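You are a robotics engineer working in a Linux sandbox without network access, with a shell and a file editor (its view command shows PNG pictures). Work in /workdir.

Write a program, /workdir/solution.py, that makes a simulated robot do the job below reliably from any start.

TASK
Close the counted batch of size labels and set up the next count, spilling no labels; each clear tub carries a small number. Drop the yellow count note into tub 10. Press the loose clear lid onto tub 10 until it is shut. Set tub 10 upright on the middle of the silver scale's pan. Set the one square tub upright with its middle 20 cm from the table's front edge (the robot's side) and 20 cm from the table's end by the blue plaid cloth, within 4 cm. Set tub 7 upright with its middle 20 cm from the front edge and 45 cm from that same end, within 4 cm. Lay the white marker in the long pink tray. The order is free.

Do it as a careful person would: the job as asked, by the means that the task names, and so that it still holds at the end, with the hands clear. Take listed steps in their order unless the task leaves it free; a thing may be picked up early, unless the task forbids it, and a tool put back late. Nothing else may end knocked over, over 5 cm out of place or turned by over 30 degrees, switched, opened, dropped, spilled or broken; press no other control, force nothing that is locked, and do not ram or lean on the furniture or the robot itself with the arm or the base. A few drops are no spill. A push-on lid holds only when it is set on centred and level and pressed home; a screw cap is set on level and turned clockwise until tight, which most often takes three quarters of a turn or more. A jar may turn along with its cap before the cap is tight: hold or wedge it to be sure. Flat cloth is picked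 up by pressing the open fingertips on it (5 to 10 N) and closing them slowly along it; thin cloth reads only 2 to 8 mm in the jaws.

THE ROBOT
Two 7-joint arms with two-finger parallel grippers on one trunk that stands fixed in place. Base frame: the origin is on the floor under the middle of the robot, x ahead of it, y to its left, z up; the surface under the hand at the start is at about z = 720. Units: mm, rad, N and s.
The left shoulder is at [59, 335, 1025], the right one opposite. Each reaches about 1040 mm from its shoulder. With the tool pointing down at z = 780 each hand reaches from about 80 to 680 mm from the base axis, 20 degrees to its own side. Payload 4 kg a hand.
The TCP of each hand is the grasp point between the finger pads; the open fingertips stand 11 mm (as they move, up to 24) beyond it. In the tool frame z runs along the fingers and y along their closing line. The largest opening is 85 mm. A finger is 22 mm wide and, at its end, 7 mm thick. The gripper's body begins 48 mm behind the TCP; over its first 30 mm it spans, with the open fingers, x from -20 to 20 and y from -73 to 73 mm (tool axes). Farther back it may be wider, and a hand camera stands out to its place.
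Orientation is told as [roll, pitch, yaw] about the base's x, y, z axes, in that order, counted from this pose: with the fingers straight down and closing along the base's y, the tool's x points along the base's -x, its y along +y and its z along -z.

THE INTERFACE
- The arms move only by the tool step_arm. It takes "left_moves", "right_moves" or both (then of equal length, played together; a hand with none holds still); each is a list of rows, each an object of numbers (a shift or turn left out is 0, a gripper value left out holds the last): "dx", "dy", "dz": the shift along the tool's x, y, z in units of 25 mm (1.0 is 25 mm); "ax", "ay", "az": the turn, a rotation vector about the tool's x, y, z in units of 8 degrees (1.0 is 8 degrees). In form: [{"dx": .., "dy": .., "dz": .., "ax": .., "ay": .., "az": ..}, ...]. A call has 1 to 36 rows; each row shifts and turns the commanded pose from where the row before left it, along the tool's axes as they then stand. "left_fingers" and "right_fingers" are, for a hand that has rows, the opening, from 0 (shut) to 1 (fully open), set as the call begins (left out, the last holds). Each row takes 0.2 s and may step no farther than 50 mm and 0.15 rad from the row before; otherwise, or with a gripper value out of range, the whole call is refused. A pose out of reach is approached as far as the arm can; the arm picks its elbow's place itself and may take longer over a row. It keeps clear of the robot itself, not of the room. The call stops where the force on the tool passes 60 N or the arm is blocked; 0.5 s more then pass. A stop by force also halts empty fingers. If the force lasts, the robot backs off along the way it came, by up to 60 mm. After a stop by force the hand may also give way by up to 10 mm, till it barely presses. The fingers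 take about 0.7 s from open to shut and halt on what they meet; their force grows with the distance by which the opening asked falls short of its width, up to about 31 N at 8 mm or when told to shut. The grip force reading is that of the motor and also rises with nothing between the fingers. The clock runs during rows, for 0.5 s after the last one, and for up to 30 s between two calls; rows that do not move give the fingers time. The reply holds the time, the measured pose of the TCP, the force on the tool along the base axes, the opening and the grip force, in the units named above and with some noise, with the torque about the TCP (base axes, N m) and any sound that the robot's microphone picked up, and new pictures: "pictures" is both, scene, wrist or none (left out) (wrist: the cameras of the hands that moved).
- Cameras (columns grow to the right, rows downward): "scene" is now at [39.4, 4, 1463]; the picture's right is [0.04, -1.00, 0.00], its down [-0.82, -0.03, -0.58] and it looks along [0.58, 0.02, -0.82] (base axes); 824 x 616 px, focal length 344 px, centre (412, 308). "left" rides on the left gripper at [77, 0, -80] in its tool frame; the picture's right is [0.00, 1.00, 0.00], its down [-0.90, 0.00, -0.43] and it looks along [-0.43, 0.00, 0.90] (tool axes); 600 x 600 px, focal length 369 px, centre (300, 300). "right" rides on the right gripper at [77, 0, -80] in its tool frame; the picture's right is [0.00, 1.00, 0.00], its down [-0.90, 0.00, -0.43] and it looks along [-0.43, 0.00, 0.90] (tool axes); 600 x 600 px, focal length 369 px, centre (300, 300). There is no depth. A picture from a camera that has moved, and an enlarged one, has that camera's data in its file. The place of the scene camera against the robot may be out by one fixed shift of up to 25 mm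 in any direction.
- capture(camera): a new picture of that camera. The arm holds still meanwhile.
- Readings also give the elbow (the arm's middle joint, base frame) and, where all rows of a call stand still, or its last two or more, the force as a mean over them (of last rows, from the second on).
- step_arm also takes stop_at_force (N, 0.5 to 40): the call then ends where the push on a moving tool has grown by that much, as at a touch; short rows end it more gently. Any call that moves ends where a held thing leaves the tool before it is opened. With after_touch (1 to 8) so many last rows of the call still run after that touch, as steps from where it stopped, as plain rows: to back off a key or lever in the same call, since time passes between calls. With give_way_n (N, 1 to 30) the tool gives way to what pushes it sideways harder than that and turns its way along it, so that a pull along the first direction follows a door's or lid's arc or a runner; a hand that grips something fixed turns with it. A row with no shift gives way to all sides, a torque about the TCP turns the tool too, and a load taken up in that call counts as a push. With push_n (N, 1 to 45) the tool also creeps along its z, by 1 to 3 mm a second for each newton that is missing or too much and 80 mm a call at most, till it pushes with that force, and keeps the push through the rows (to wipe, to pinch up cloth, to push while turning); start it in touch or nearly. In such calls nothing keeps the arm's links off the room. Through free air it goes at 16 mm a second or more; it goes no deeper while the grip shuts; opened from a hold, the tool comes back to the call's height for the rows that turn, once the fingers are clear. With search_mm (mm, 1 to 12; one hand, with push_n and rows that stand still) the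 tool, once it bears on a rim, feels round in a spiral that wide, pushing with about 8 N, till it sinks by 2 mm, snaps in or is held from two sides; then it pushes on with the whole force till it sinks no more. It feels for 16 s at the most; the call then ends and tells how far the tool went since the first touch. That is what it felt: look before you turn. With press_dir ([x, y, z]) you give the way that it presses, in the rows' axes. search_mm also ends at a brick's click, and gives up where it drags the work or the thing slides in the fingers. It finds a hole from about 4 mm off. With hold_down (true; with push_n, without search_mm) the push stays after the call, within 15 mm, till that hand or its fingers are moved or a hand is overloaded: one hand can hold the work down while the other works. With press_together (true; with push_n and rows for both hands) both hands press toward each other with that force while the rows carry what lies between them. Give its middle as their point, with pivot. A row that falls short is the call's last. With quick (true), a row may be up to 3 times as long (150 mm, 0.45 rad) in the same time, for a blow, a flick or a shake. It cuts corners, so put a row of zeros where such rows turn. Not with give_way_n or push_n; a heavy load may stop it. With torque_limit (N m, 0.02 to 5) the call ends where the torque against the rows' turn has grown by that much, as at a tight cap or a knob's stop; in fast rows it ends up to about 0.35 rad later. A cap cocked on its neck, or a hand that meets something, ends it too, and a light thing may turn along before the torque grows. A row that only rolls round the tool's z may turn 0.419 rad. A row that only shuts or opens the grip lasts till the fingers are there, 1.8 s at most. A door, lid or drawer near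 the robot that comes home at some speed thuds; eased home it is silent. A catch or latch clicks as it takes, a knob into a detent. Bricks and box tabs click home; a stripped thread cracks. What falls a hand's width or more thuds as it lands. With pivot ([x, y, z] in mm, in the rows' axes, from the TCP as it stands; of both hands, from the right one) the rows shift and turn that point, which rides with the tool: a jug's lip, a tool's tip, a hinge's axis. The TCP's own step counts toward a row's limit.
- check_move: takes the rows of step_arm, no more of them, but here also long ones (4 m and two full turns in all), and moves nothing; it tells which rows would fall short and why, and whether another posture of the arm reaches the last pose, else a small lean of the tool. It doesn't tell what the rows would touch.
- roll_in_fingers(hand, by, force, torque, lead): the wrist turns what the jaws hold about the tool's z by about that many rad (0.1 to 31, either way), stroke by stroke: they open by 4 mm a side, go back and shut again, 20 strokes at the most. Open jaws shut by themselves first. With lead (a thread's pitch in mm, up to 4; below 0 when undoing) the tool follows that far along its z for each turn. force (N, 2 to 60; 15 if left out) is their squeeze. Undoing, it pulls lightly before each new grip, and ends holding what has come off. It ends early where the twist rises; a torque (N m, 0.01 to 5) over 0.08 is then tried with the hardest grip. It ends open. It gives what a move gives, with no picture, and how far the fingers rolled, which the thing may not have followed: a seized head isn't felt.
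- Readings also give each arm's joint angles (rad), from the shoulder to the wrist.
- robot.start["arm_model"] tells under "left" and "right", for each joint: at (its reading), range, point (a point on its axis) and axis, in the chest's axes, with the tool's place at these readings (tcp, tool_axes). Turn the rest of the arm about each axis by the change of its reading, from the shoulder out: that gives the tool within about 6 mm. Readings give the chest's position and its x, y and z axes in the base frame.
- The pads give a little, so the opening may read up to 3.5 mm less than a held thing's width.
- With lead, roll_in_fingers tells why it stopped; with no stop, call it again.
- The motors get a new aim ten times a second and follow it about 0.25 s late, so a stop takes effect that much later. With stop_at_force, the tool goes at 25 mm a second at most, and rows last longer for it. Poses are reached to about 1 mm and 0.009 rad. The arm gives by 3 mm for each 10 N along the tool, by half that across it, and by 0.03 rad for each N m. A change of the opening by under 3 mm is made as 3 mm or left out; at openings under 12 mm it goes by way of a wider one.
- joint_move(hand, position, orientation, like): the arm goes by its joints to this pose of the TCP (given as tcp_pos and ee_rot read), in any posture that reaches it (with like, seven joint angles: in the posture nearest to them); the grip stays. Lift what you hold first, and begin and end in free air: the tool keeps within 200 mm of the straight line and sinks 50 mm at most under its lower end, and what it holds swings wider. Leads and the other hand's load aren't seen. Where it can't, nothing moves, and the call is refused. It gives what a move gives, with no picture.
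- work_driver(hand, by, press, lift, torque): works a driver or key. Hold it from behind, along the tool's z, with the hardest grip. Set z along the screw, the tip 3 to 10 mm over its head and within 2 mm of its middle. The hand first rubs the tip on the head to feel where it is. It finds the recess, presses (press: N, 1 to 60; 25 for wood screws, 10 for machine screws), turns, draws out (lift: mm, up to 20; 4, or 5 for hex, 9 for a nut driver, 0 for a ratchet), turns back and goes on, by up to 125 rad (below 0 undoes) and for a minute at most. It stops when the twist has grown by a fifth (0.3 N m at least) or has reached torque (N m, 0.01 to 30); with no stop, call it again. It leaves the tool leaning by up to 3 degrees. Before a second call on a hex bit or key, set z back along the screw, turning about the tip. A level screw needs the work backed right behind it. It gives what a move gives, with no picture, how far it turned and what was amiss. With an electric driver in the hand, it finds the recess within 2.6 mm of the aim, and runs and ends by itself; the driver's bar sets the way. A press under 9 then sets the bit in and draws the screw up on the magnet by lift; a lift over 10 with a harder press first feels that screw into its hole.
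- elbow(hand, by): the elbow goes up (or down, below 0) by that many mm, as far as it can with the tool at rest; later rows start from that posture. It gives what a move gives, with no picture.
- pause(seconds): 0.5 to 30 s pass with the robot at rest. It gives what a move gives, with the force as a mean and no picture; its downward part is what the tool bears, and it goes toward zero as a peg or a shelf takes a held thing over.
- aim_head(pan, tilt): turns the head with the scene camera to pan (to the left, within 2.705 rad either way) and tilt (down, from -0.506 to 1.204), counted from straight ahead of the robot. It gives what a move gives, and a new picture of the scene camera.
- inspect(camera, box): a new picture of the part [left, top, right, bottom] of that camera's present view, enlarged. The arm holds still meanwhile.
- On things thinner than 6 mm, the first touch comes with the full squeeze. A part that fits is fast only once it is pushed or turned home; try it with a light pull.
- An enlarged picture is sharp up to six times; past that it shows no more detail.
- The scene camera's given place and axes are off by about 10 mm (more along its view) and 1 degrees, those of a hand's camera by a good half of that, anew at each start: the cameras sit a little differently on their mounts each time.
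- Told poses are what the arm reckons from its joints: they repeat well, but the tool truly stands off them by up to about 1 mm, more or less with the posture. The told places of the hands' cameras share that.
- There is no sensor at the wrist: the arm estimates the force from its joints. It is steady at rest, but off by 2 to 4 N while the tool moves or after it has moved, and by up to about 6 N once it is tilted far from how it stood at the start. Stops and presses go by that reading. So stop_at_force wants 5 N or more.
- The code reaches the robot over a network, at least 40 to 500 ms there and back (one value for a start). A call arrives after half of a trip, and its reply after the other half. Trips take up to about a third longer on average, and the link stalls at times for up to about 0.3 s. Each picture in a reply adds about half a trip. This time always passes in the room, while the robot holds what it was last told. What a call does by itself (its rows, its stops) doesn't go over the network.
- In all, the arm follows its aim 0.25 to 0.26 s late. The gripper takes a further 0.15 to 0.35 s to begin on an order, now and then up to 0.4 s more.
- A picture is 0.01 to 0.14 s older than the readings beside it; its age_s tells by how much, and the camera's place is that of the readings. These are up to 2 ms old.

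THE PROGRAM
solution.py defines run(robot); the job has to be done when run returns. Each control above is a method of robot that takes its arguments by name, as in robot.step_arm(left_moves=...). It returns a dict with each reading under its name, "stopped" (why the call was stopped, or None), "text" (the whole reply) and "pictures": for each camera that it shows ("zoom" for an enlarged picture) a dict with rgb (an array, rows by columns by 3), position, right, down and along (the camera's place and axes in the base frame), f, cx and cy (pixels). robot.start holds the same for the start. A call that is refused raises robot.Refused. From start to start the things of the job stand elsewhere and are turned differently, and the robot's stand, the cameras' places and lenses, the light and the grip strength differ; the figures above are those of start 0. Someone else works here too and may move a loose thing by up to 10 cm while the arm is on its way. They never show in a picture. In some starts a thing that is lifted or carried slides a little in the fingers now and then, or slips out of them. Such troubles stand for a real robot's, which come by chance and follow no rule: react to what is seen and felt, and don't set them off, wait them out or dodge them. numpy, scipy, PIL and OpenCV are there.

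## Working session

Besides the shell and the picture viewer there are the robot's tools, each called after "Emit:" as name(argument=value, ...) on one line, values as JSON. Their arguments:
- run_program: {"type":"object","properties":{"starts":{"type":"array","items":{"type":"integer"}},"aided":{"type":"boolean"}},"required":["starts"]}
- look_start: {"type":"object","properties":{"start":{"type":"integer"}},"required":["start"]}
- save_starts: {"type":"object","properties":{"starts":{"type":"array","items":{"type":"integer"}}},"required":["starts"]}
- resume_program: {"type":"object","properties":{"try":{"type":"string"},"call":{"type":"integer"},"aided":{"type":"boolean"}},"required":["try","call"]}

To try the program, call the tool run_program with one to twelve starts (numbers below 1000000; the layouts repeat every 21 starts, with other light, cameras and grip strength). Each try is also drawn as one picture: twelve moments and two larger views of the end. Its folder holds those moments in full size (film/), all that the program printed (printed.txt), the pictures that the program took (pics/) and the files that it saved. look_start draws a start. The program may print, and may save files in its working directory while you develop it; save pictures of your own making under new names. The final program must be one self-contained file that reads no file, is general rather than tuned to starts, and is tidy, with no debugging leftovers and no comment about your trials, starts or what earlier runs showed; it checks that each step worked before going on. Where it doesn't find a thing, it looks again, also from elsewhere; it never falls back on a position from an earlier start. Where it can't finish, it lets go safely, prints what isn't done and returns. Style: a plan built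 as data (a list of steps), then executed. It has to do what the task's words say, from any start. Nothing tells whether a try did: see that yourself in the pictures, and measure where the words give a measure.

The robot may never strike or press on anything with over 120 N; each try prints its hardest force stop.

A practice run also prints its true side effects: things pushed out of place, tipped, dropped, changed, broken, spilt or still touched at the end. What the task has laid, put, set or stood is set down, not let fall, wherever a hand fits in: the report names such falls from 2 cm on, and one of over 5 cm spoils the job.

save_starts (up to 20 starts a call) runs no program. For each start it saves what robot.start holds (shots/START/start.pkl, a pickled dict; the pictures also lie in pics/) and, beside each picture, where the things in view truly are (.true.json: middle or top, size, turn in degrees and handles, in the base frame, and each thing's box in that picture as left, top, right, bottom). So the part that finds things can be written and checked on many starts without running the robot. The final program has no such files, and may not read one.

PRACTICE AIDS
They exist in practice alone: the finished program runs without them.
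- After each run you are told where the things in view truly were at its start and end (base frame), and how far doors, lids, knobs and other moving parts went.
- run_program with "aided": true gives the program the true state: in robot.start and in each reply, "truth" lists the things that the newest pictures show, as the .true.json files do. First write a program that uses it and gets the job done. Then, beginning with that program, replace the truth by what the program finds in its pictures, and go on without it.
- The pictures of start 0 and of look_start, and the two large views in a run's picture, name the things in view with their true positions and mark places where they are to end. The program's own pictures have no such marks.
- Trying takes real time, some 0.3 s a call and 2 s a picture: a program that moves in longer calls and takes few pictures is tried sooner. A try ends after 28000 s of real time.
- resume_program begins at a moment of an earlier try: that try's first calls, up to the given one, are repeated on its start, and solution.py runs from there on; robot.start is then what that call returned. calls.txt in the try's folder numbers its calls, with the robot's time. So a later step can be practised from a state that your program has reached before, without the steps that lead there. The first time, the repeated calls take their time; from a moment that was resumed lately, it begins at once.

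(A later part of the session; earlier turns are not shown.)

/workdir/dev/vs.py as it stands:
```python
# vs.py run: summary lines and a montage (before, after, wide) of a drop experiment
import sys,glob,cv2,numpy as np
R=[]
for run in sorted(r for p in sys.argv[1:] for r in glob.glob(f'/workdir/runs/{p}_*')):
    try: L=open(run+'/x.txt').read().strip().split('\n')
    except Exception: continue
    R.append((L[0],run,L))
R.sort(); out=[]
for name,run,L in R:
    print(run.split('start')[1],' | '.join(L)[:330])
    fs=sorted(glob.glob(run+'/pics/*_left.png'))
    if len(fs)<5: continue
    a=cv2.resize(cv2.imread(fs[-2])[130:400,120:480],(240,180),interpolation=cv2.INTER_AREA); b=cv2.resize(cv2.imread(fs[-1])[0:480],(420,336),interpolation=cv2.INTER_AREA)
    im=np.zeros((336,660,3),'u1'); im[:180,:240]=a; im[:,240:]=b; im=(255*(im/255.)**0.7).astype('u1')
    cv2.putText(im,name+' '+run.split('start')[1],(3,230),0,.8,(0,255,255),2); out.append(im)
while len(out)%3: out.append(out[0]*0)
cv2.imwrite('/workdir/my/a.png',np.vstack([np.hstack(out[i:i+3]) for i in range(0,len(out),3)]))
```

Emit:
run_program(starts=[0,1,3,4,5,7,8,10,11,14,18,19], aided=true)

```text
start 0: the program ran to its end; ended at 85 s after 41 calls; force stops 0; side effects: none; picture: runs/112_start0/film.png
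truly, at the start (base frame, mm): count note middle [490.0, 260.0, 721.0], its own corners [[461.0, 273.0, 722.0], [476.0, 232.0, 722.0], [519.0, 247.0, 720.0], [504.0, 288.0, 720.0]], 100% lying open; number 10 tub middle [490.0, 40.0, 749.0], turned -90.0 degrees; kitchen scale pan top [438.0, -300.0, 738.0], turned -90.0 degrees; marker pen middle [684.0, 8.0, 727.0], turned -37.0 degrees; pen tray top [575.0, -299.0, 724.0], turned 92.0 degrees; number 7 tub middle [778.0, -84.0, 742.0], turned -101.0 degrees; square number 8 tub middle [700.0, 206.0, 756.0], turned -90.0 degrees; xxxl size label middle [642.0, 182.0, 728.0], its own corners [[648.0, 194.0, 730.0], [636.0, 193.0, 725.0], [635.0, 170.0, 726.0], [648.0, 170.0, 733.0]], 100% lying open; xxxl size label middle [648.0, 174.0, 729.0], its own corners [[644.0, 187.0, 727.0], [657.0, 185.0, 731.0], [653.0, 161.0, 731.0], [640.0, 163.0, 728.0]], 100% lying open; xxxl size label middle [649.0, 176.0, 728.0], its own corners [[659.0, 167.0, 730.0], [662.0, 181.0, 730.0], [640.0, 185.0, 725.0], [637.0, 172.0, 725.0]], 100% lying open; xxxl size label middle [650.0, 214.0, 729.0], its own corners [[659.0, 224.0, 730.0], [645.0, 227.0, 729.0], [641.0, 203.0, 728.0], [654.0, 201.0, 730.0]], 100% lying open; xxl size label middle [651.0, 198.0, 727.0], its own corners [[653.0, 184.0, 726.0], [640.0, 190.0, 725.0], [649.0, 212.0, 728.0], [662.0, 206.0, 728.0]], 100% lying open; xxxl size label middle [657.0, 208.0, 731.0], its own corners [[649.0, 197.0, 732.0], [643.0, 209.0, 732.0], [665.0, 219.0, 730.0], [671.0, 206.0, 730.0]], 100% lying open; xxxl size label middle [661.0, 207.0, 732.0], its own corners [[648.0, 205.0, 733.0], [657.0, 194.0, 734.0], [675.0, 210.0, 730.0], [665.0, 221.0, 731.0]], 100% lying open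; xxxl size label middle [656.0, 165.0, 727.0], its own corners [[665.0, 175.0, 728.0], [652.0, 178.0, 726.0], [647.0, 155.0, 726.0], [660.0, 152.0, 727.0]], 100% lying open; xxxl size label middle [659.0, 199.0, 729.0], its own corners [[661.0, 185.0, 729.0], [649.0, 190.0, 729.0], [657.0, 213.0, 729.0], [670.0, 207.0, 729.0]], 100% lying open
truly, at the end (base frame, mm): number 10 tub middle [490.0, 40.0, 749.0], turned -90.0 degrees; marker pen middle [684.0, 8.0, 727.0], turned -37.0 degrees; number 7 tub middle [778.0, -84.0, 742.0], turned -101.0 degrees; square number 8 tub middle [700.0, 206.0, 756.0], turned -90.0 degrees; kitchen scale tare button middle [334.0, -355.0, 739.0], slid to -0.0 (shut 0.0, open 2.0); count slip middle [580.0, -481.0, 724.0], its own corners [[592.0, -489.0, 725.0], [586.0, -468.0, 725.0], [569.0, -473.0, 725.0], [575.0, -494.0, 725.0]], 100% lying open; kitchen scale middle [420.0, -300.0, 729.0], turned -90.0 degrees; filled mailing bag middle [670.0, -413.0, 765.0]; long pink tray middle [575.0, -299.0, 725.0], turned 92.0 degrees
truly, parts that move: kitchen scale tare button slides from 0 (shut) to 2 (open) mm: -0 at the start, -0 to -0 on the way, -0 at the end

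start 1: the program ran to its end; ended at 83 s after 41 calls; force stops 0; side effects: none; picture: runs/112_start1/film.png
truly, at the start (base frame, mm): count note middle [540.0, 310.0, 721.0], its own corners [[511.0, 323.0, 722.0], [526.0, 282.0, 722.0], [569.0, 297.0, 720.0], [554.0, 338.0, 720.0]], 100% lying open; number 10 tub middle [482.0, 89.0, 749.0], turned 14.0 degrees; kitchen scale pan top [488.0, -250.0, 738.0], turned -90.0 degrees; marker pen middle [734.0, 58.0, 727.0], turned -37.0 degrees; pen tray top [625.0, -185.0, 724.0], turned -90.0 degrees; number 7 tub middle [828.0, -34.0, 742.0], turned -101.0 degrees; square number 8 tub middle [750.0, 256.0, 756.0], turned -90.0 degrees; tub lid middle [500.0, -70.0, 723.0], turned -90.0 degrees; kitchen scale middle [470.0, -250.0, 729.0], turned -90.0 degrees; kitchen scale tare button middle [384.0, -305.0, 739.0], slid to -0.0 (shut 0.0, open 2.0); long pink tray middle [625.0, -185.0, 725.0], turned -90.0 degrees; count slip middle [626.0, -3.0, 724.0], its own corners [[615.0, 5.0, 725.0], [620.0, -16.0, 725.0], [638.0, -12.0, 725.0], [633.0, 10.0, 725.0]], 100% lying open; tape tag middle [683.0, 10.0, 721.0], turned -72.0 degrees
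truly, at the end (base frame, mm): count note middle [480.0, 87.0, 746.0], its own corners [[458.0, 85.0, 768.0], [458.0, 82.0, 724.0], [503.0, 88.0, 724.0], [503.0, 90.0, 768.0]], 18% lying open; number 10 tub middle [482.0, 89.0, 749.0], turned 14.0 degrees; kitchen scale pan top [488.0, -250.0, 738.0], turned -90.0 degrees; marker pen middle [734.0, 58.0, 727.0], turned -37.0 degrees; pen tray top [625.0, -185.0, 724.0], turned -90.0 degrees; number 7 tub middle [828.0, -34.0, 742.0], turned -101.0 degrees; square number 8 tub middle [750.0, 256.0, 756.0], turned -90.0 degrees; kitchen scale tare button middle [384.0, -305.0, 739.0], slid to -0.0 (shut 0.0, open 2.0); kitchen scale middle [470.0, -250.0, 729.0], turned -90.0 degrees
truly, parts that move: kitchen scale tare button slides from 0 (shut) to 2 (open) mm: -0 at the start, -0 to -0 on the way, -0 at the end

start 3: the program ran to its end; ended at 88 s after 41 calls; force stops 0; side effects: none; picture: runs/112_start3/film.png
truly, at the start (base frame, mm): count note middle [490.0, 310.0, 721.0], its own corners [[461.0, 323.0, 722.0], [476.0, 282.0, 722.0], [519.0, 297.0, 720.0], [504.0, 338.0, 720.0]], 100% lying open; number 10 tub middle [378.0, 97.0, 749.0], turned -96.0 degrees; kitchen scale pan top [438.0, -250.0, 738.0], turned -90.0 degrees; marker pen middle [684.0, 58.0, 727.0], turned -37.0 degrees; pen tray top [575.0, -185.0, 724.0], turned -90.0 degrees; number 7 tub middle [778.0, -34.0, 742.0], turned -101.0 degrees; square number 8 tub middle [700.0, 256.0, 756.0], turned -90.0 degrees; tub lid middle [450.0, -70.0, 723.0], turned -90.0 degrees; kitchen scale middle [420.0, -250.0, 729.0], turned -90.0 degrees; long pink tray middle [575.0, -185.0, 725.0], turned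 -90.0 degrees; kitchen scale tare button middle [334.0, -305.0, 739.0], slid to -0.0 (shut 0.0, open 2.0); xxxl size label middle [648.0, 293.0, 727.0], its own corners [[653.0, 306.0, 725.0], [639.0, 304.0, 725.0], [642.0, 280.0, 727.0], [656.0, 282.0, 728.0]], 100% lying open; xxxl size label middle [655.0, 286.0, 730.0], its own corners [[659.0, 272.0, 731.0], [668.0, 282.0, 733.0], [652.0, 299.0, 728.0], [642.0, 289.0, 728.0]], 100% lying open; xxxl size label middle [650.0, 264.0, 729.0], its own corners [[659.0, 274.0, 730.0], [645.0, 277.0, 729.0], [641.0, 253.0, 728.0], [654.0, 251.0, 730.0]], 100% lying open; xxxl size label middle [664.0, 306.0, 728.0], its own corners [[653.0, 315.0, 727.0], [651.0, 301.0, 728.0], [674.0, 297.0, 729.0], [677.0, 310.0, 728.0]], 100% lying open; xxxl size label middle [657.0, 258.0, 731.0], its own corners [[649.0, 247.0, 732.0], [643.0, 259.0, 732.0], [665.0, 269.0, 730.0], [671.0, 256.0, 730.0]], 100% lying open
truly, at the end (base frame, mm): count note middle [300.0, 95.0, 737.0], its own corners [[319.0, 73.0, 748.0], [282.0, 71.0, 725.0], [281.0, 117.0, 724.0], [318.0, 119.0, 747.0]], 98% lying open; number 10 tub middle [346.0, 99.0, 749.0], turned -89.0 degrees; marker pen middle [684.0, 58.0, 727.0], turned -37.0 degrees; pen tray top [575.0, -185.0, 724.0], turned -90.0 degrees; number 7 tub middle [778.0, -34.0, 742.0], turned -101.0 degrees; square number 8 tub middle [700.0, 256.0, 756.0], turned -90.0 degrees; kitchen scale tare button middle [334.0, -305.0, 739.0], slid to -0.0 (shut 0.0, open 2.0); kitchen scale middle [420.0, -250.0, 729.0], turned -90.0 degrees; filled mailing bag middle [670.0, -363.0, 765.0]
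truly, parts that move: kitchen scale tare button slides from 0 (shut) to 2 (open) mm: -0 at the start, -0 to -0 on the way, -0 at the end

start 4: the program ran to its end; ended at 79 s after 41 calls; force stops 0; side effects: none; picture: runs/112_start4/film.png
truly, at the start (base frame, mm): count note middle [540.0, 210.0, 721.0], its own corners [[511.0, 223.0, 722.0], [526.0, 182.0, 722.0], [569.0, 197.0, 720.0], [554.0, 238.0, 720.0]], 100% lying open; number 10 tub middle [564.0, 5.0, 749.0], turned 91.0 degrees; kitchen scale pan top [488.0, -350.0, 738.0], turned -90.0 degrees; marker pen middle [734.0, -42.0, 727.0], turned -37.0 degrees; pen tray top [625.0, -285.0, 724.0], turned -90.0 degrees; number 7 tub middle [828.0, -134.0, 742.0], turned -101.0 degrees; square number 8 tub middle [750.0, 156.0, 756.0], turned -90.0 degrees; tub lid middle [500.0, -170.0, 723.0], turned -90.0 degrees; kitchen scale middle [470.0, -350.0, 729.0], turned -90.0 degrees; kitchen scale tare button middle [384.0, -405.0, 739.0], slid to -0.0 (shut 0.0, open 2.0); long pink tray middle [625.0, -285.0, 725.0], turned -90.0 degrees; xxxl size label middle [692.0, 132.0, 728.0], its own corners [[698.0, 144.0, 730.0], [686.0, 143.0, 725.0], [685.0, 120.0, 726.0], [698.0, 120.0, 733.0]], 100% lying open; count slip middle [626.0, -103.0, 724.0], its own corners [[615.0, -95.0, 725.0], [620.0, -116.0, 725.0], [638.0, -112.0, 725.0], [633.0, -90.0, 725.0]], 100% lying open; xxxl size label middle [698.0, 124.0, 729.0], its own corners [[694.0, 137.0, 727.0], [707.0, 135.0, 731.0], [703.0, 111.0, 731.0], [690.0, 113.0, 728.0]], 100% lying open; xxxl size label middle [700.0, 164.0, 729.0], its own corners [[709.0, 174.0, 730.0], [695.0, 177.0, 729.0], [691.0, 153.0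, 728.0], [704.0, 151.0, 730.0]], 100% lying open; xxl size label middle [701.0, 148.0, 727.0], its own corners [[703.0, 134.0, 726.0], [690.0, 140.0, 725.0], [699.0, 162.0, 728.0], [712.0, 156.0, 728.0]], 100% lying open
truly, at the end (base frame, mm): count note middle [562.0, 7.0, 746.0], its own corners [[562.0, 30.0, 768.0], [563.0, 30.0, 724.0], [560.0, -16.0, 724.0], [560.0, -16.0, 768.0]], 10% lying open; number 10 tub middle [564.0, 5.0, 749.0], turned 91.0 degrees; kitchen scale pan top [488.0, -350.0, 738.0], turned -90.0 degrees; marker pen middle [734.0, -42.0, 727.0], turned -37.0 degrees; number 7 tub middle [828.0, -134.0, 742.0], turned -101.0 degrees; square number 8 tub middle [750.0, 156.0, 756.0], turned -90.0 degrees; kitchen scale tare button middle [384.0, -405.0, 739.0], slid to -0.0 (shut 0.0, open 2.0); kitchen scale middle [470.0, -350.0, 729.0], turned -90.0 degrees; filled mailing bag middle [720.0, -463.0, 765.0]
truly, parts that move: kitchen scale tare button slides from 0 (shut) to 2 (open) mm: -0 at the start, -0 to -0 on the way, -0 at the end

start 5: the program ran to its end; ended at 79 s after 41 calls; force stops 0; side effects: none; picture: runs/112_start5/film.png
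truly, at the start (base frame, mm): count note middle [540.0, 210.0, 721.0], its own corners [[511.0, 223.0, 722.0], [526.0, 182.0, 722.0], [569.0, 197.0, 720.0], [554.0, 238.0, 720.0]], 100% lying open; number 10 tub middle [495.0, -28.0, 749.0], turned -91.0 degrees; kitchen scale pan top [488.0, -350.0, 738.0], turned -90.0 degrees; marker pen middle [734.0, -42.0, 727.0], turned -37.0 degrees; pen tray top [625.0, -285.0, 724.0], turned -90.0 degrees; number 7 tub middle [828.0, -134.0, 742.0], turned -101.0 degrees; square number 8 tub middle [750.0, 156.0, 756.0], turned -90.0 degrees; kitchen scale middle [470.0, -350.0, 729.0], turned -90.0 degrees; tub lid middle [500.0, -170.0, 723.0], turned -90.0 degrees; kitchen scale tare button middle [384.0, -405.0, 739.0], slid to -0.0 (shut 0.0, open 2.0); long pink tray middle [625.0, -285.0, 725.0], turned -90.0 degrees; count slip middle [626.0, -103.0, 724.0], its own corners [[615.0, -95.0, 725.0], [620.0, -116.0, 725.0], [638.0, -112.0, 725.0], [633.0, -90.0, 725.0]], 100% lying open; xxxl size label middle [692.0, 132.0, 728.0], its own corners [[698.0, 144.0, 730.0], [686.0, 143.0, 725.0], [685.0, 120.0, 726.0], [698.0, 120.0, 733.0]], 100% lying open; xxxl size label middle [698.0, 124.0, 729.0], its own corners [[694.0, 137.0, 727.0], [707.0, 135.0, 731.0], [703.0, 111.0, 731.0], [690.0, 113.0, 728.0]], 100% lying open; xxxl size label middle [700.0, 164.0, 729.0], its own corners [[709.0, 174.0, 730.0], [695.0, 177.0, 729.0], [691.0, 153.0, 728.0], [704.0, 151.0, 730.0]], 100% lying open; xxxl size label middle [707.0, 158.0, 731.0], its own corners [[699.0, 147.0, 732.0], [693.0, 159.0, 732.0], [715.0, 169.0, 730.0], [721.0, 156.0, 730.0]], 100% lying open
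truly, at the end (base frame, mm): count note middle [576.0, -27.0, 739.0], its own corners [[559.0, -4.0, 753.0], [593.0, -4.0, 724.0], [593.0, -50.0, 724.0], [559.0, -50.0, 752.0]], 80% lying open; number 10 tub middle [529.0, -27.0, 749.0], turned -90.0 degrees; marker pen middle [734.0, -42.0, 727.0], turned -37.0 degrees; pen tray top [625.0, -285.0, 724.0], turned -90.0 degrees; number 7 tub middle [828.0, -134.0, 742.0], turned -101.0 degrees; square number 8 tub middle [750.0, 156.0, 756.0], turned -90.0 degrees; kitchen scale tare button middle [384.0, -405.0, 739.0], slid to -0.0 (shut 0.0, open 2.0); kitchen scale middle [470.0, -350.0, 729.0], turned -90.0 degrees; filled mailing bag middle [720.0, -463.0, 765.0]
truly, parts that move: kitchen scale tare button slides from 0 (shut) to 2 (open) mm: -0 at the start, -0 to -0 on the way, -0 at the end

start 7: the program ran to its end; ended at 87 s after 41 calls; force stops 0; side effects: none; picture: runs/112_start7/film.png
truly, at the start (base frame, mm): count note middle [490.0, 310.0, 721.0], its own corners [[461.0, 323.0, 722.0], [476.0, 282.0, 722.0], [519.0, 297.0, 720.0], [504.0, 338.0, 720.0]], 100% lying open; number 10 tub middle [380.0, 99.0, 749.0], turned -123.0 degrees; kitchen scale pan top [438.0, -250.0, 738.0], turned -90.0 degrees; marker pen middle [684.0, 58.0, 727.0], turned -37.0 degrees; pen tray top [575.0, -185.0, 724.0], turned -90.0 degrees; number 7 tub middle [778.0, -34.0, 742.0], turned -101.0 degrees; square number 8 tub middle [700.0, 256.0, 756.0], turned -90.0 degrees; tub lid middle [450.0, -70.0, 723.0], turned -90.0 degrees; kitchen scale middle [420.0, -250.0, 729.0], turned -90.0 degrees; long pink tray middle [575.0, -185.0, 725.0], turned -90.0 degrees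; kitchen scale tare button middle [334.0, -305.0, 739.0], slid to -0.0 (shut 0.0, open 2.0); count slip middle [576.0, -3.0, 724.0], its own corners [[565.0, 5.0, 725.0], [570.0, -16.0, 725.0], [588.0, -12.0, 725.0], [583.0, 10.0, 725.0]], 100% lying open; xxxl size label middle [648.0, 293.0, 727.0], its own corners [[653.0, 306.0, 725.0], [639.0, 304.0, 725.0], [642.0, 280.0, 727.0], [656.0, 282.0, 728.0]], 100% lying open; xxxl size label middle [655.0, 286.0, 730.0], its own corners [[659.0, 272.0, 731.0], [668.0, 282.0, 733.0], [652.0, 299.0, 728.0], [642.0, 289.0, 728.0]], 100% lying open; xxxl size label middle [650.0, 264.0, 729.0], its own corners [[659.0, 274.0, 730.0], [645.0, 277.0, 729.0], [641.0, 253.0, 728.0], [654.0, 251.0, 730.0]], 100% lying open; xxxl size label middle [657.0, 258.0, 731.0], its own corners [[649.0, 247.0, 732.0], [643.0, 259.0, 732.0], [665.0, 269.0, 730.0], [671.0, 256.0, 730.0]], 100% lying open
truly, at the end (base frame, mm): count note middle [382.0, 98.0, 746.0], its own corners [[365.0, 82.0, 768.0], [369.0, 78.0, 724.0], [399.0, 113.0, 724.0], [395.0, 117.0, 768.0]], 29% lying open; number 10 tub middle [380.0, 99.0, 749.0], turned -123.0 degrees; marker pen middle [684.0, 58.0, 727.0], turned -37.0 degrees; pen tray top [575.0, -185.0, 724.0], turned -90.0 degrees; number 7 tub middle [778.0, -34.0, 742.0], turned -101.0 degrees; square number 8 tub middle [700.0, 256.0, 756.0], turned -90.0 degrees; kitchen scale tare button middle [334.0, -305.0, 739.0], slid to -0.0 (shut 0.0, open 2.0); kitchen scale middle [420.0, -250.0, 729.0], turned -90.0 degrees; filled mailing bag middle [670.0, -363.0, 765.0]
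truly, parts that move: kitchen scale tare button slides from 0 (shut) to 2 (open) mm: -0 at the start, -0 to -0 on the way, -0 at the end

start 8: the program ran to its end; ended at 78 s after 41 calls; force stops 0; side effects: none; picture: runs/112_start8/film.png
truly, at the start (base frame, mm): count note middle [590.0, 310.0, 721.0], its own corners [[561.0, 323.0, 722.0], [576.0, 281.0, 722.0], [619.0, 297.0, 720.0], [604.0, 338.0, 720.0]], 100% lying open; number 10 tub middle [487.0, 70.0, 749.0], turned 99.0 degrees; kitchen scale pan top [538.0, -250.0, 738.0], turned -90.0 degrees; marker pen middle [784.0, 58.0, 727.0], turned -37.0 degrees; pen tray top [675.0, -185.0, 724.0], turned -90.0 degrees; number 7 tub middle [878.0, -34.0, 742.0], turned -101.0 degrees; square number 8 tub middle [800.0, 256.0, 756.0], turned -90.0 degrees; tub lid middle [550.0, -70.0, 723.0], turned -90.0 degrees; kitchen scale middle [520.0, -250.0, 729.0], turned -90.0 degrees; kitchen scale tare button middle [434.0, -305.0, 739.0], slid to -0.0 (shut 0.0, open 2.0); long pink tray middle [675.0, -185.0, 725.0], turned -90.0 degrees; xxxl size label middle [742.0, 232.0, 728.0], its own corners [[749.0, 244.0, 730.0], [736.0, 243.0, 725.0], [735.0, 220.0, 726.0], [748.0, 220.0, 733.0]], 100% lying open; count slip middle [676.0, -3.0, 724.0], its own corners [[665.0, 5.0, 725.0], [670.0, -16.0, 725.0], [688.0, -12.0, 725.0], [683.0, 10.0, 725.0]], 100% lying open; xxxl size label middle [750.0, 264.0, 729.0], its own corners [[759.0, 274.0, 730.0], [745.0, 277.0, 729.0], [741.0, 253.0, 728.0], [754.0, 251.0, 730.0]], 100% lying open; xxxl size label middle [748.0, 293.0, 727.0], its own corners [[753.0, 306.0, 725.0], [739.0, 304.0, 725.0], [742.0, 280.0, 727.0],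 [756.0, 282.0, 728.0]], 100% lying open; xxxl size label middle [748.0, 224.0, 729.0], its own corners [[744.0, 237.0, 727.0], [757.0, 235.0, 731.0], [753.0, 211.0, 731.0], [740.0, 213.0, 728.0]], 100% lying open
truly, at the end (base frame, mm): count note middle [528.0, 83.0, 737.0], its own corners [[505.0, 105.0, 742.0], [547.0, 106.0, 727.0], [549.0, 60.0, 731.0], [508.0, 60.0, 746.0]], 100% lying open; number 10 tub middle [487.0, 70.0, 749.0], turned 99.0 degrees; marker pen middle [784.0, 58.0, 727.0], turned -37.0 degrees; number 7 tub middle [878.0, -34.0, 742.0], turned -101.0 degrees; square number 8 tub middle [800.0, 256.0, 756.0], turned -90.0 degrees; kitchen scale middle [520.0, -250.0, 729.0], turned -90.0 degrees
truly, parts that move: kitchen scale tare button slides from 0 (shut) to 2 (open) mm: -0 at the start, -0 to -0 on the way, -0 at the end

start 10: the program ran to its end; ended at 92 s after 41 calls; force stops 0; side effects: none; picture: runs/112_start10/film.png
truly, at the start (base frame, mm): count note middle [490.0, 260.0, 721.0], its own corners [[461.0, 273.0, 722.0], [476.0, 232.0, 722.0], [519.0, 247.0, 720.0], [504.0, 288.0, 720.0]], 100% lying open; number 10 tub middle [390.0, 32.0, 749.0], turned -80.0 degrees; kitchen scale pan top [438.0, -300.0, 738.0], turned -90.0 degrees; marker pen middle [684.0, 8.0, 727.0], turned -37.0 degrees; pen tray top [575.0, -235.0, 724.0], turned -90.0 degrees; number 7 tub middle [778.0, -84.0, 742.0], turned -101.0 degrees; square number 8 tub middle [700.0, 206.0, 756.0], turned -90.0 degrees; kitchen scale middle [420.0, -300.0, 729.0], turned -90.0 degrees; tub lid middle [450.0, -120.0, 723.0], turned -90.0 degrees; kitchen scale tare button middle [334.0, -355.0, 739.0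], slid to -0.0 (shut 0.0, open 2.0); xxxl size label middle [647.0, 243.0, 727.0], its own corners [[653.0, 256.0, 725.0], [639.0, 254.0, 725.0], [642.0, 230.0, 727.0], [656.0, 232.0, 728.0]], 100% lying open; xxxl size label middle [655.0, 236.0, 730.0], its own corners [[659.0, 222.0, 731.0], [668.0, 232.0, 733.0], [652.0, 249.0, 728.0], [642.0, 239.0, 728.0]], 100% lying open; xxxl size label middle [650.0, 214.0, 729.0], its own corners [[659.0, 224.0, 730.0], [645.0, 227.0, 729.0], [641.0, 203.0, 728.0], [654.0, 201.0, 730.0]], 100% lying open; xxxl size label middle [657.0, 208.0, 731.0], its own corners [[649.0, 197.0, 732.0], [643.0, 209.0, 732.0], [665.0, 219.0, 730.0], [671.0, 206.0, 730.0]], 100% lying open; xxxl size label middle [642.0, 182.0, 728.0], its own corners [[648.0, 194.0, 730.0], [636.0, 193.0, 725.0], [635.0, 170.0, 726.0], [648.0, 170.0, 733.0]], 100% lying open; xxxl size label middle [661.0, 207.0, 732.0], its own corners [[648.0, 205.0, 733.0], [657.0, 194.0, 734.0], [675.0, 210.0, 730.0], [665.0, 221.0, 731.0]], 100% lying open
truly, at the end (base frame, mm): count note middle [389.0, 33.0, 746.0], its own corners [[392.0, 55.0, 768.0], [385.0, 56.0, 724.0], [386.0, 10.0, 724.0], [393.0, 10.0, 768.0]], 22% lying open; number 10 tub middle [390.0, 32.0, 749.0], turned -80.0 degrees; marker pen middle [684.0, 8.0, 727.0], turned -37.0 degrees; number 7 tub middle [778.0, -84.0, 742.0], turned -101.0 degrees; square number 8 tub middle [700.0, 206.0, 756.0], turned -90.0 degrees; kitchen scale tare button middle [334.0, -355.0, 739.0], slid to -0.0 (shut 0.0, open 2.0); kitchen scale middle [420.0, -300.0, 729.0], turned -90.0 degrees; filled mailing bag middle [670.0, -413.0, 765.0]
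truly, parts that move: kitchen scale tare button slides from 0 (shut) to 2 (open) mm: -0 at the start, -0 to -0 on the way, -0 at the end

start 11: the program ran to its end; ended at 88 s after 41 calls; force stops 0; side effects: none; picture: runs/112_start11/film.png
truly, at the start (base frame, mm): count note middle [540.0, 260.0, 721.0], its own corners [[511.0, 273.0, 722.0], [526.0, 232.0, 722.0], [569.0, 247.0, 720.0], [554.0, 288.0, 720.0]], 100% lying open; number 10 tub middle [482.0, 59.0, 749.0], turned -152.0 degrees; kitchen scale pan top [488.0, -300.0, 738.0], turned -90.0 degrees; marker pen middle [734.0, 8.0, 727.0], turned -37.0 degrees; pen tray top [625.0, -235.0, 724.0], turned -90.0 degrees; number 7 tub middle [828.0, -84.0, 742.0], turned -101.0 degrees; square number 8 tub middle [750.0, 206.0, 756.0], turned -90.0 degrees; kitchen scale middle [470.0, -300.0, 729.0], turned -90.0 degrees; tub lid middle [500.0, -120.0, 723.0], turned -90.0 degrees; kitchen scale tare button middle [384.0, -355.0, 739.0], slid to -0.0 (shut 0.0, open 2.0); long pink tray middle [625.0, -235.0, 725.0], turned -90.0 degrees; xxxl size label middle [697.0, 243.0, 727.0], its own corners [[703.0, 256.0, 725.0], [689.0, 254.0, 725.0], [692.0, 230.0, 727.0], [706.0, 232.0, 728.0]], 100% lying open; xxxl size label middle [700.0, 214.0, 729.0], its own corners [[709.0, 224.0, 730.0], [695.0, 227.0, 729.0], [691.0, 203.0, 728.0], [704.0, 201.0, 730.0]], 100% lying open; xxxl size label middle [692.0, 182.0, 728.0], its own corners [[698.0, 194.0, 730.0], [686.0, 193.0, 725.0], [685.0, 170.0, 726.0], [698.0, 170.0, 733.0]], 100% lying open; xxxl size label middle [705.0, 236.0, 730.0], its own corners [[709.0, 222.0, 731.0], [718.0, 232.0, 733.0], [702.0, 249.0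, 728.0], [692.0, 239.0, 728.0]], 100% lying open; xxxl size label middle [707.0, 208.0, 731.0], its own corners [[699.0, 197.0, 732.0], [693.0, 209.0, 732.0], [715.0, 219.0, 730.0], [721.0, 206.0, 730.0]], 100% lying open
truly, at the end (base frame, mm): count note middle [534.0, -6.0, 741.0], its own corners [[507.0, -7.0, 758.0], [523.0, -32.0, 726.0], [561.0, -6.0, 724.0], [545.0, 19.0, 757.0]], 80% lying open; number 10 tub middle [512.0, 36.0, 749.0], turned -138.0 degrees; kitchen scale pan top [488.0, -300.0, 738.0], turned -90.0 degrees; marker pen middle [734.0, 8.0, 727.0], turned -37.0 degrees; pen tray top [625.0, -235.0, 724.0], turned -90.0 degrees; number 7 tub middle [828.0, -84.0, 742.0], turned -101.0 degrees; square number 8 tub middle [750.0, 206.0, 756.0], turned -90.0 degrees; kitchen scale tare button middle [384.0, -355.0, 739.0], slid to -0.0 (shut 0.0, open 2.0); kitchen scale middle [470.0, -300.0, 729.0], turned -90.0 degrees; filled mailing bag middle [720.0, -413.0, 765.0]
truly, parts that move: kitchen scale tare button slides from 0 (shut) to 2 (open) mm: -0 at the start, -0 to -0 on the way, -0 at the end

start 14: the program ran to its end; ended at 98 s after 41 calls; force stops 0; side effects: none; picture: runs/112_start14/film.png
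truly, at the start (base frame, mm): count note middle [540.0, 260.0, 721.0], its own corners [[511.0, 273.0, 722.0], [526.0, 232.0, 722.0], [569.0, 247.0, 720.0], [554.0, 288.0, 720.0]], 100% lying open; number 10 tub middle [472.0, 47.0, 749.0], turned -92.0 degrees; kitchen scale pan top [488.0, -300.0, 738.0], turned -90.0 degrees; marker pen middle [734.0, 8.0, 727.0], turned -37.0 degrees; pen tray top [625.0, -235.0, 724.0], turned -90.0 degrees; number 7 tub middle [828.0, -84.0, 742.0], turned -101.0 degrees; work table top [715.0, -350.0, 720.0], turned -90.0 degrees; square number 8 tub middle [750.0, 206.0, 756.0], turned -90.0 degrees; tub lid middle [500.0, -120.0, 723.0], turned -90.0 degrees; kitchen scale middle [470.0, -300.0, 729.0], turned -90.0 degrees; xxxl size label middle [697.0, 243.0, 727.0], its own corners [[703.0, 256.0, 725.0], [689.0, 254.0, 725.0], [692.0, 230.0, 727.0], [706.0, 232.0, 728.0]], 100% lying open; xxxl size label middle [700.0, 214.0, 729.0], its own corners [[709.0, 224.0, 730.0], [695.0, 227.0, 729.0], [691.0, 203.0, 728.0], [704.0, 201.0, 730.0]], 100% lying open; xxxl size label middle [692.0, 182.0, 728.0], its own corners [[698.0, 194.0, 730.0], [686.0, 193.0, 725.0], [685.0, 170.0, 726.0], [698.0, 170.0, 733.0]], 100% lying open; xxxl size label middle [705.0, 236.0, 730.0], its own corners [[709.0, 222.0, 731.0], [718.0, 232.0, 733.0], [702.0, 249.0, 728.0], [692.0, 239.0, 728.0]], 100% lying open; xxxl size label middle [707.0, 208.0, 731.0], its own corners [[699.0, 197.0, 732.0], [693.0, 209.0, 732.0], [715.0, 219.0, 730.0], [721.0, 206.0, 730.0]], 100% lying open; xxl size label middle [701.0, 198.0, 727.0], its own corners [[703.0, 184.0, 726.0], [690.0, 190.0, 725.0], [699.0, 212.0, 728.0], [712.0, 206.0, 728.0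]], 100% lying open
truly, at the end (base frame, mm): count note middle [813.0, 81.0, 740.0], its own corners [[798.0, 105.0, 755.0], [830.0, 103.0, 724.0], [828.0, 58.0, 724.0], [797.0, 59.0, 755.0]], 82% lying open; number 10 tub middle [765.0, 76.0, 749.0], turned -98.0 degrees; marker pen middle [773.0, -17.0, 728.0], turned -60.0 degrees; pen tray top [625.0, -235.0, 724.0], turned -90.0 degrees; number 7 tub middle [829.0, -85.0, 742.0], turned -101.0 degrees; square number 8 tub middle [750.0, 212.0, 756.0], turned -92.0 degrees; kitchen scale tare button middle [384.0, -355.0, 739.0], slid to -0.0 (shut 0.0, open 2.0); kitchen scale middle [470.0, -300.0, 729.0], turned -90.0 degrees; filled mailing bag middle [720.0, -413.0, 765.0]
truly, parts that move: kitchen scale tare button slides from 0 (shut) to 2 (open) mm: -0 at the start, -0 to -0 on the way, -0 at the end

start 18: the program ran to its end; ended at 75 s after 41 calls; force stops 0; side effects: none; picture: runs/112_start18/film.png
truly, at the start (base frame, mm): count note middle [540.0, 310.0, 721.0], its own corners [[511.0, 323.0, 722.0], [526.0, 282.0, 722.0], [569.0, 297.0, 720.0], [554.0, 338.0, 720.0]], 100% lying open; number 10 tub middle [487.0, 102.0, 749.0], turned -87.0 degrees; kitchen scale pan top [488.0, -250.0, 738.0], turned -90.0 degrees; marker pen middle [734.0, 58.0, 727.0], turned -37.0 degrees; pen tray top [625.0, -185.0, 724.0], turned -90.0 degrees; number 7 tub middle [828.0, -34.0, 742.0], turned -101.0 degrees; square number 8 tub middle [750.0, 256.0, 756.0], turned -90.0 degrees; kitchen scale middle [470.0, -250.0, 729.0], turned -90.0 degrees; tub lid middle [500.0, -70.0, 723.0], turned -90.0 degrees; kitchen scale tare button middle [384.0, -305.0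, 739.0], slid to -0.0 (shut 0.0, open 2.0); long pink tray middle [625.0, -185.0, 725.0], turned -90.0 degrees; xxxl size label middle [698.0, 293.0, 727.0], its own corners [[703.0, 306.0, 725.0], [689.0, 304.0, 725.0], [692.0, 280.0, 727.0], [706.0, 282.0, 728.0]], 100% lying open; xxxl size label middle [700.0, 264.0, 729.0], its own corners [[709.0, 274.0, 730.0], [695.0, 277.0, 729.0], [691.0, 253.0, 728.0], [704.0, 251.0, 730.0]], 100% lying open; xxxl size label middle [705.0, 286.0, 730.0], its own corners [[709.0, 272.0, 731.0], [718.0, 282.0, 733.0], [702.0, 299.0, 728.0], [692.0, 289.0, 728.0]], 100% lying open; xxxl size label middle [692.0, 232.0, 728.0], its own corners [[699.0, 244.0, 730.0], [686.0, 243.0, 725.0], [685.0, 220.0, 726.0], [698.0, 220.0, 733.0]], 100% lying open; xxxl size label middle [707.0, 258.0, 731.0], its own corners [[699.0, 247.0, 732.0], [693.0, 259.0, 732.0], [715.0, 269.0, 730.0], [721.0, 256.0, 730.0]], 100% lying open
truly, at the end (base frame, mm): count note middle [733.0, 50.0, 738.0], its own corners [[755.0, 69.0, 751.0], [758.0, 35.0, 724.0], [712.0, 31.0, 724.0], [709.0, 66.0, 751.0]], 91% lying open; number 10 tub middle [726.0, 95.0, 749.0], turned -173.0 degrees; marker pen middle [764.0, 17.0, 728.0], turned -59.0 degrees; number 7 tub middle [831.0, -39.0, 742.0], turned -100.0 degrees; square number 8 tub middle [766.0, 272.0, 756.0], turned -86.0 degrees; kitchen scale middle [470.0, -250.0, 729.0], turned -90.0 degrees
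truly, parts that move: kitchen scale tare button slides from 0 (shut) to 2 (open) mm: -0 at the start, -0 to -0 on the way, -0 at the end

start 19: the program ran to its end; ended at 88 s after 41 calls; force stops 0; side effects: none; picture: runs/112_start19/film.png
truly, at the start (base frame, mm): count note middle [540.0, 310.0, 721.0], its own corners [[511.0, 323.0, 722.0], [526.0, 282.0, 722.0], [569.0, 297.0, 720.0], [554.0, 338.0, 720.0]], 100% lying open; number 10 tub middle [465.0, 86.0, 749.0], turned -118.0 degrees; kitchen scale pan top [488.0, -250.0, 738.0], turned -90.0 degrees; marker pen middle [734.0, 58.0, 727.0], turned -37.0 degrees; pen tray top [625.0, -185.0, 724.0], turned -90.0 degrees; number 7 tub middle [828.0, -34.0, 742.0], turned -101.0 degrees; work table top [715.0, -300.0, 720.0], turned -90.0 degrees; square number 8 tub middle [750.0, 256.0, 756.0], turned -90.0 degrees; kitchen scale middle [470.0, -250.0, 729.0], turned -90.0 degrees; tub lid middle [500.0, -70.0, 723.0], turned -90.0 degrees; long pink tray middle [625.0, -185.0, 725.0], turned -90.0 degrees; kitchen scale tare button middle [384.0, -305.0, 739.0], slid to -0.0 (shut 0.0, open 2.0); xxxl size label middle [692.0, 232.0, 728.0], its own corners [[699.0, 244.0, 730.0], [686.0, 243.0, 725.0], [685.0, 220.0, 726.0], [698.0, 220.0, 733.0]], 100% lying open; xxxl size label middle [698.0, 224.0, 729.0], its own corners [[694.0, 237.0, 727.0], [707.0, 235.0, 731.0], [703.0, 211.0, 731.0], [690.0, 213.0, 728.0]], 100% lying open; xxxl size label middle [699.0, 226.0, 728.0], its own corners [[709.0, 217.0, 730.0], [712.0, 231.0, 730.0], [690.0, 235.0, 725.0], [687.0, 222.0, 725.0]], 100% lying open; count slip middle [626.0, -3.0, 724.0], its own corners [[615.0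, 5.0, 725.0], [620.0, -16.0, 725.0], [638.0, -12.0, 725.0], [633.0, 10.0, 725.0]], 100% lying open
truly, at the end (base frame, mm): count note middle [476.0, 80.0, 736.0], its own corners [[452.0, 62.0, 745.0], [489.0, 54.0, 724.0], [501.0, 98.0, 729.0], [464.0, 106.0, 750.0]], 99% lying open; number 10 tub middle [465.0, 86.0, 749.0], turned -118.0 degrees; kitchen scale pan top [488.0, -250.0, 738.0], turned -90.0 degrees; marker pen middle [734.0, 58.0, 727.0], turned -37.0 degrees; pen tray top [625.0, -185.0, 724.0], turned -90.0 degrees; number 7 tub middle [828.0, -34.0, 742.0], turned -101.0 degrees; square number 8 tub middle [750.0, 256.0, 756.0], turned -90.0 degrees; kitchen scale tare button middle [384.0, -305.0, 739.0], slid to -0.0 (shut 0.0, open 2.0); kitchen scale middle [470.0, -250.0, 729.0], turned -90.0 degrees
truly, parts that move: kitchen scale tare button slides from 0 (shut) to 2 (open) mm: -0 at the start, -0 to -0 on the way, -0 at the end
```

```bash
cd /workdir && python3 dev/vs.py 112
```

```text
0 E | hang 34 dir 0 | low (0,0,0°) -1/52 -1/8 0/8 0/52 | open (0,0,0°) -1/48 0/4 -2/4 -3/48 | end (0,0,0°) -1/48 1/4 -2/4 -3/48
1 E | hang 40 dir 1 | low (0,0,0°) 0/59 1/15 0/8 -1/52 | open (0,0,0°) -2/48 1/4 6/4 4/48 | end (0,0,0°) -2/48 1/4 6/4 4/48
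10 E | hang 35 dir 1 | low (0,0,0°) 0/52 1/8 0/8 0/52 | open (0,0,0°) -6/48 0/4 8/4 2/48 | end (0,0,0°) -6/48 1/4 8/4 1/48
19 E | hang 37 dir 1 | low (0,0,0°) -1/57 -4/14 -4/7 -1/50 | open (0,0,0°) 0/25 -36/4 -26/9 10/30 | end (0,0,0°) 0/25 -36/4 -26/9 10/30
4 E | hang 35 dir 0 | low (0,0,0°) 2/52 2/8 1/7 0/51 | open (0,0,0°) 3/48 1/4 4/4 6/48 | end (0,0,0°) 2/48 1/4 4/4 4/48
7 E | hang 36 dir 1 | low (0,0,0°) 0/53 -1/9 0/9 1/53 | open (0,0,0°) 1/48 -2/4 -8/4 -6/48 | end (0,0,0°) 3/48 -2/4 -8/4 -3/48
11 G | hang 34 dir 0 | low (0,0,0°) 28/54 61/24 60/22 29/53 | open (32,13,12°) 28/38 58/6 65/4 35/37 | end (34,16,14°) 29/38 58/6 64/4 35/37
14 G | hang 34 dir 0 | low (0,0,0°) 27/53 58/21 59/22 28/53 | open (30,-2,0°) 33/36 63/4 63/4 32/36 | end (294,39,-7°) 30/34 61/4 65/4 33/35
18 G | hang 39 dir 0 | low (0,0,0°) 23/58 53/26 59/21 29/52 | open (26,2,4°) 27/38 58/7 61/4 29/35 | end (238,-19,-86°) 29/31 63/4 62/4 27/31
3 G | hang 36 dir 1 | low (0,0,0°) 29/52 59/21 60/22 30/53 | open (32,1,7°) 27/29 64/5 65/4 28/28 | end (32,1,7°) 27/28 64/5 65/4 28/27
5 G | hang 33 dir 0 | low (0,0,0°) 28/54 58/22 59/21 30/54 | open (34,2,1°) 30/32 64/4 63/4 28/31 | end (34,2,1°) 30/33 64/4 64/4 30/32
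8 G | hang 38 dir 1 | low (0,0,1°) 23/58 52/25 57/19 28/52 | open (0,0,0°) 25/25 65/8 56/8 17/26 | end (0,0,0°) 23/22 65/7 60/11 19/26
```

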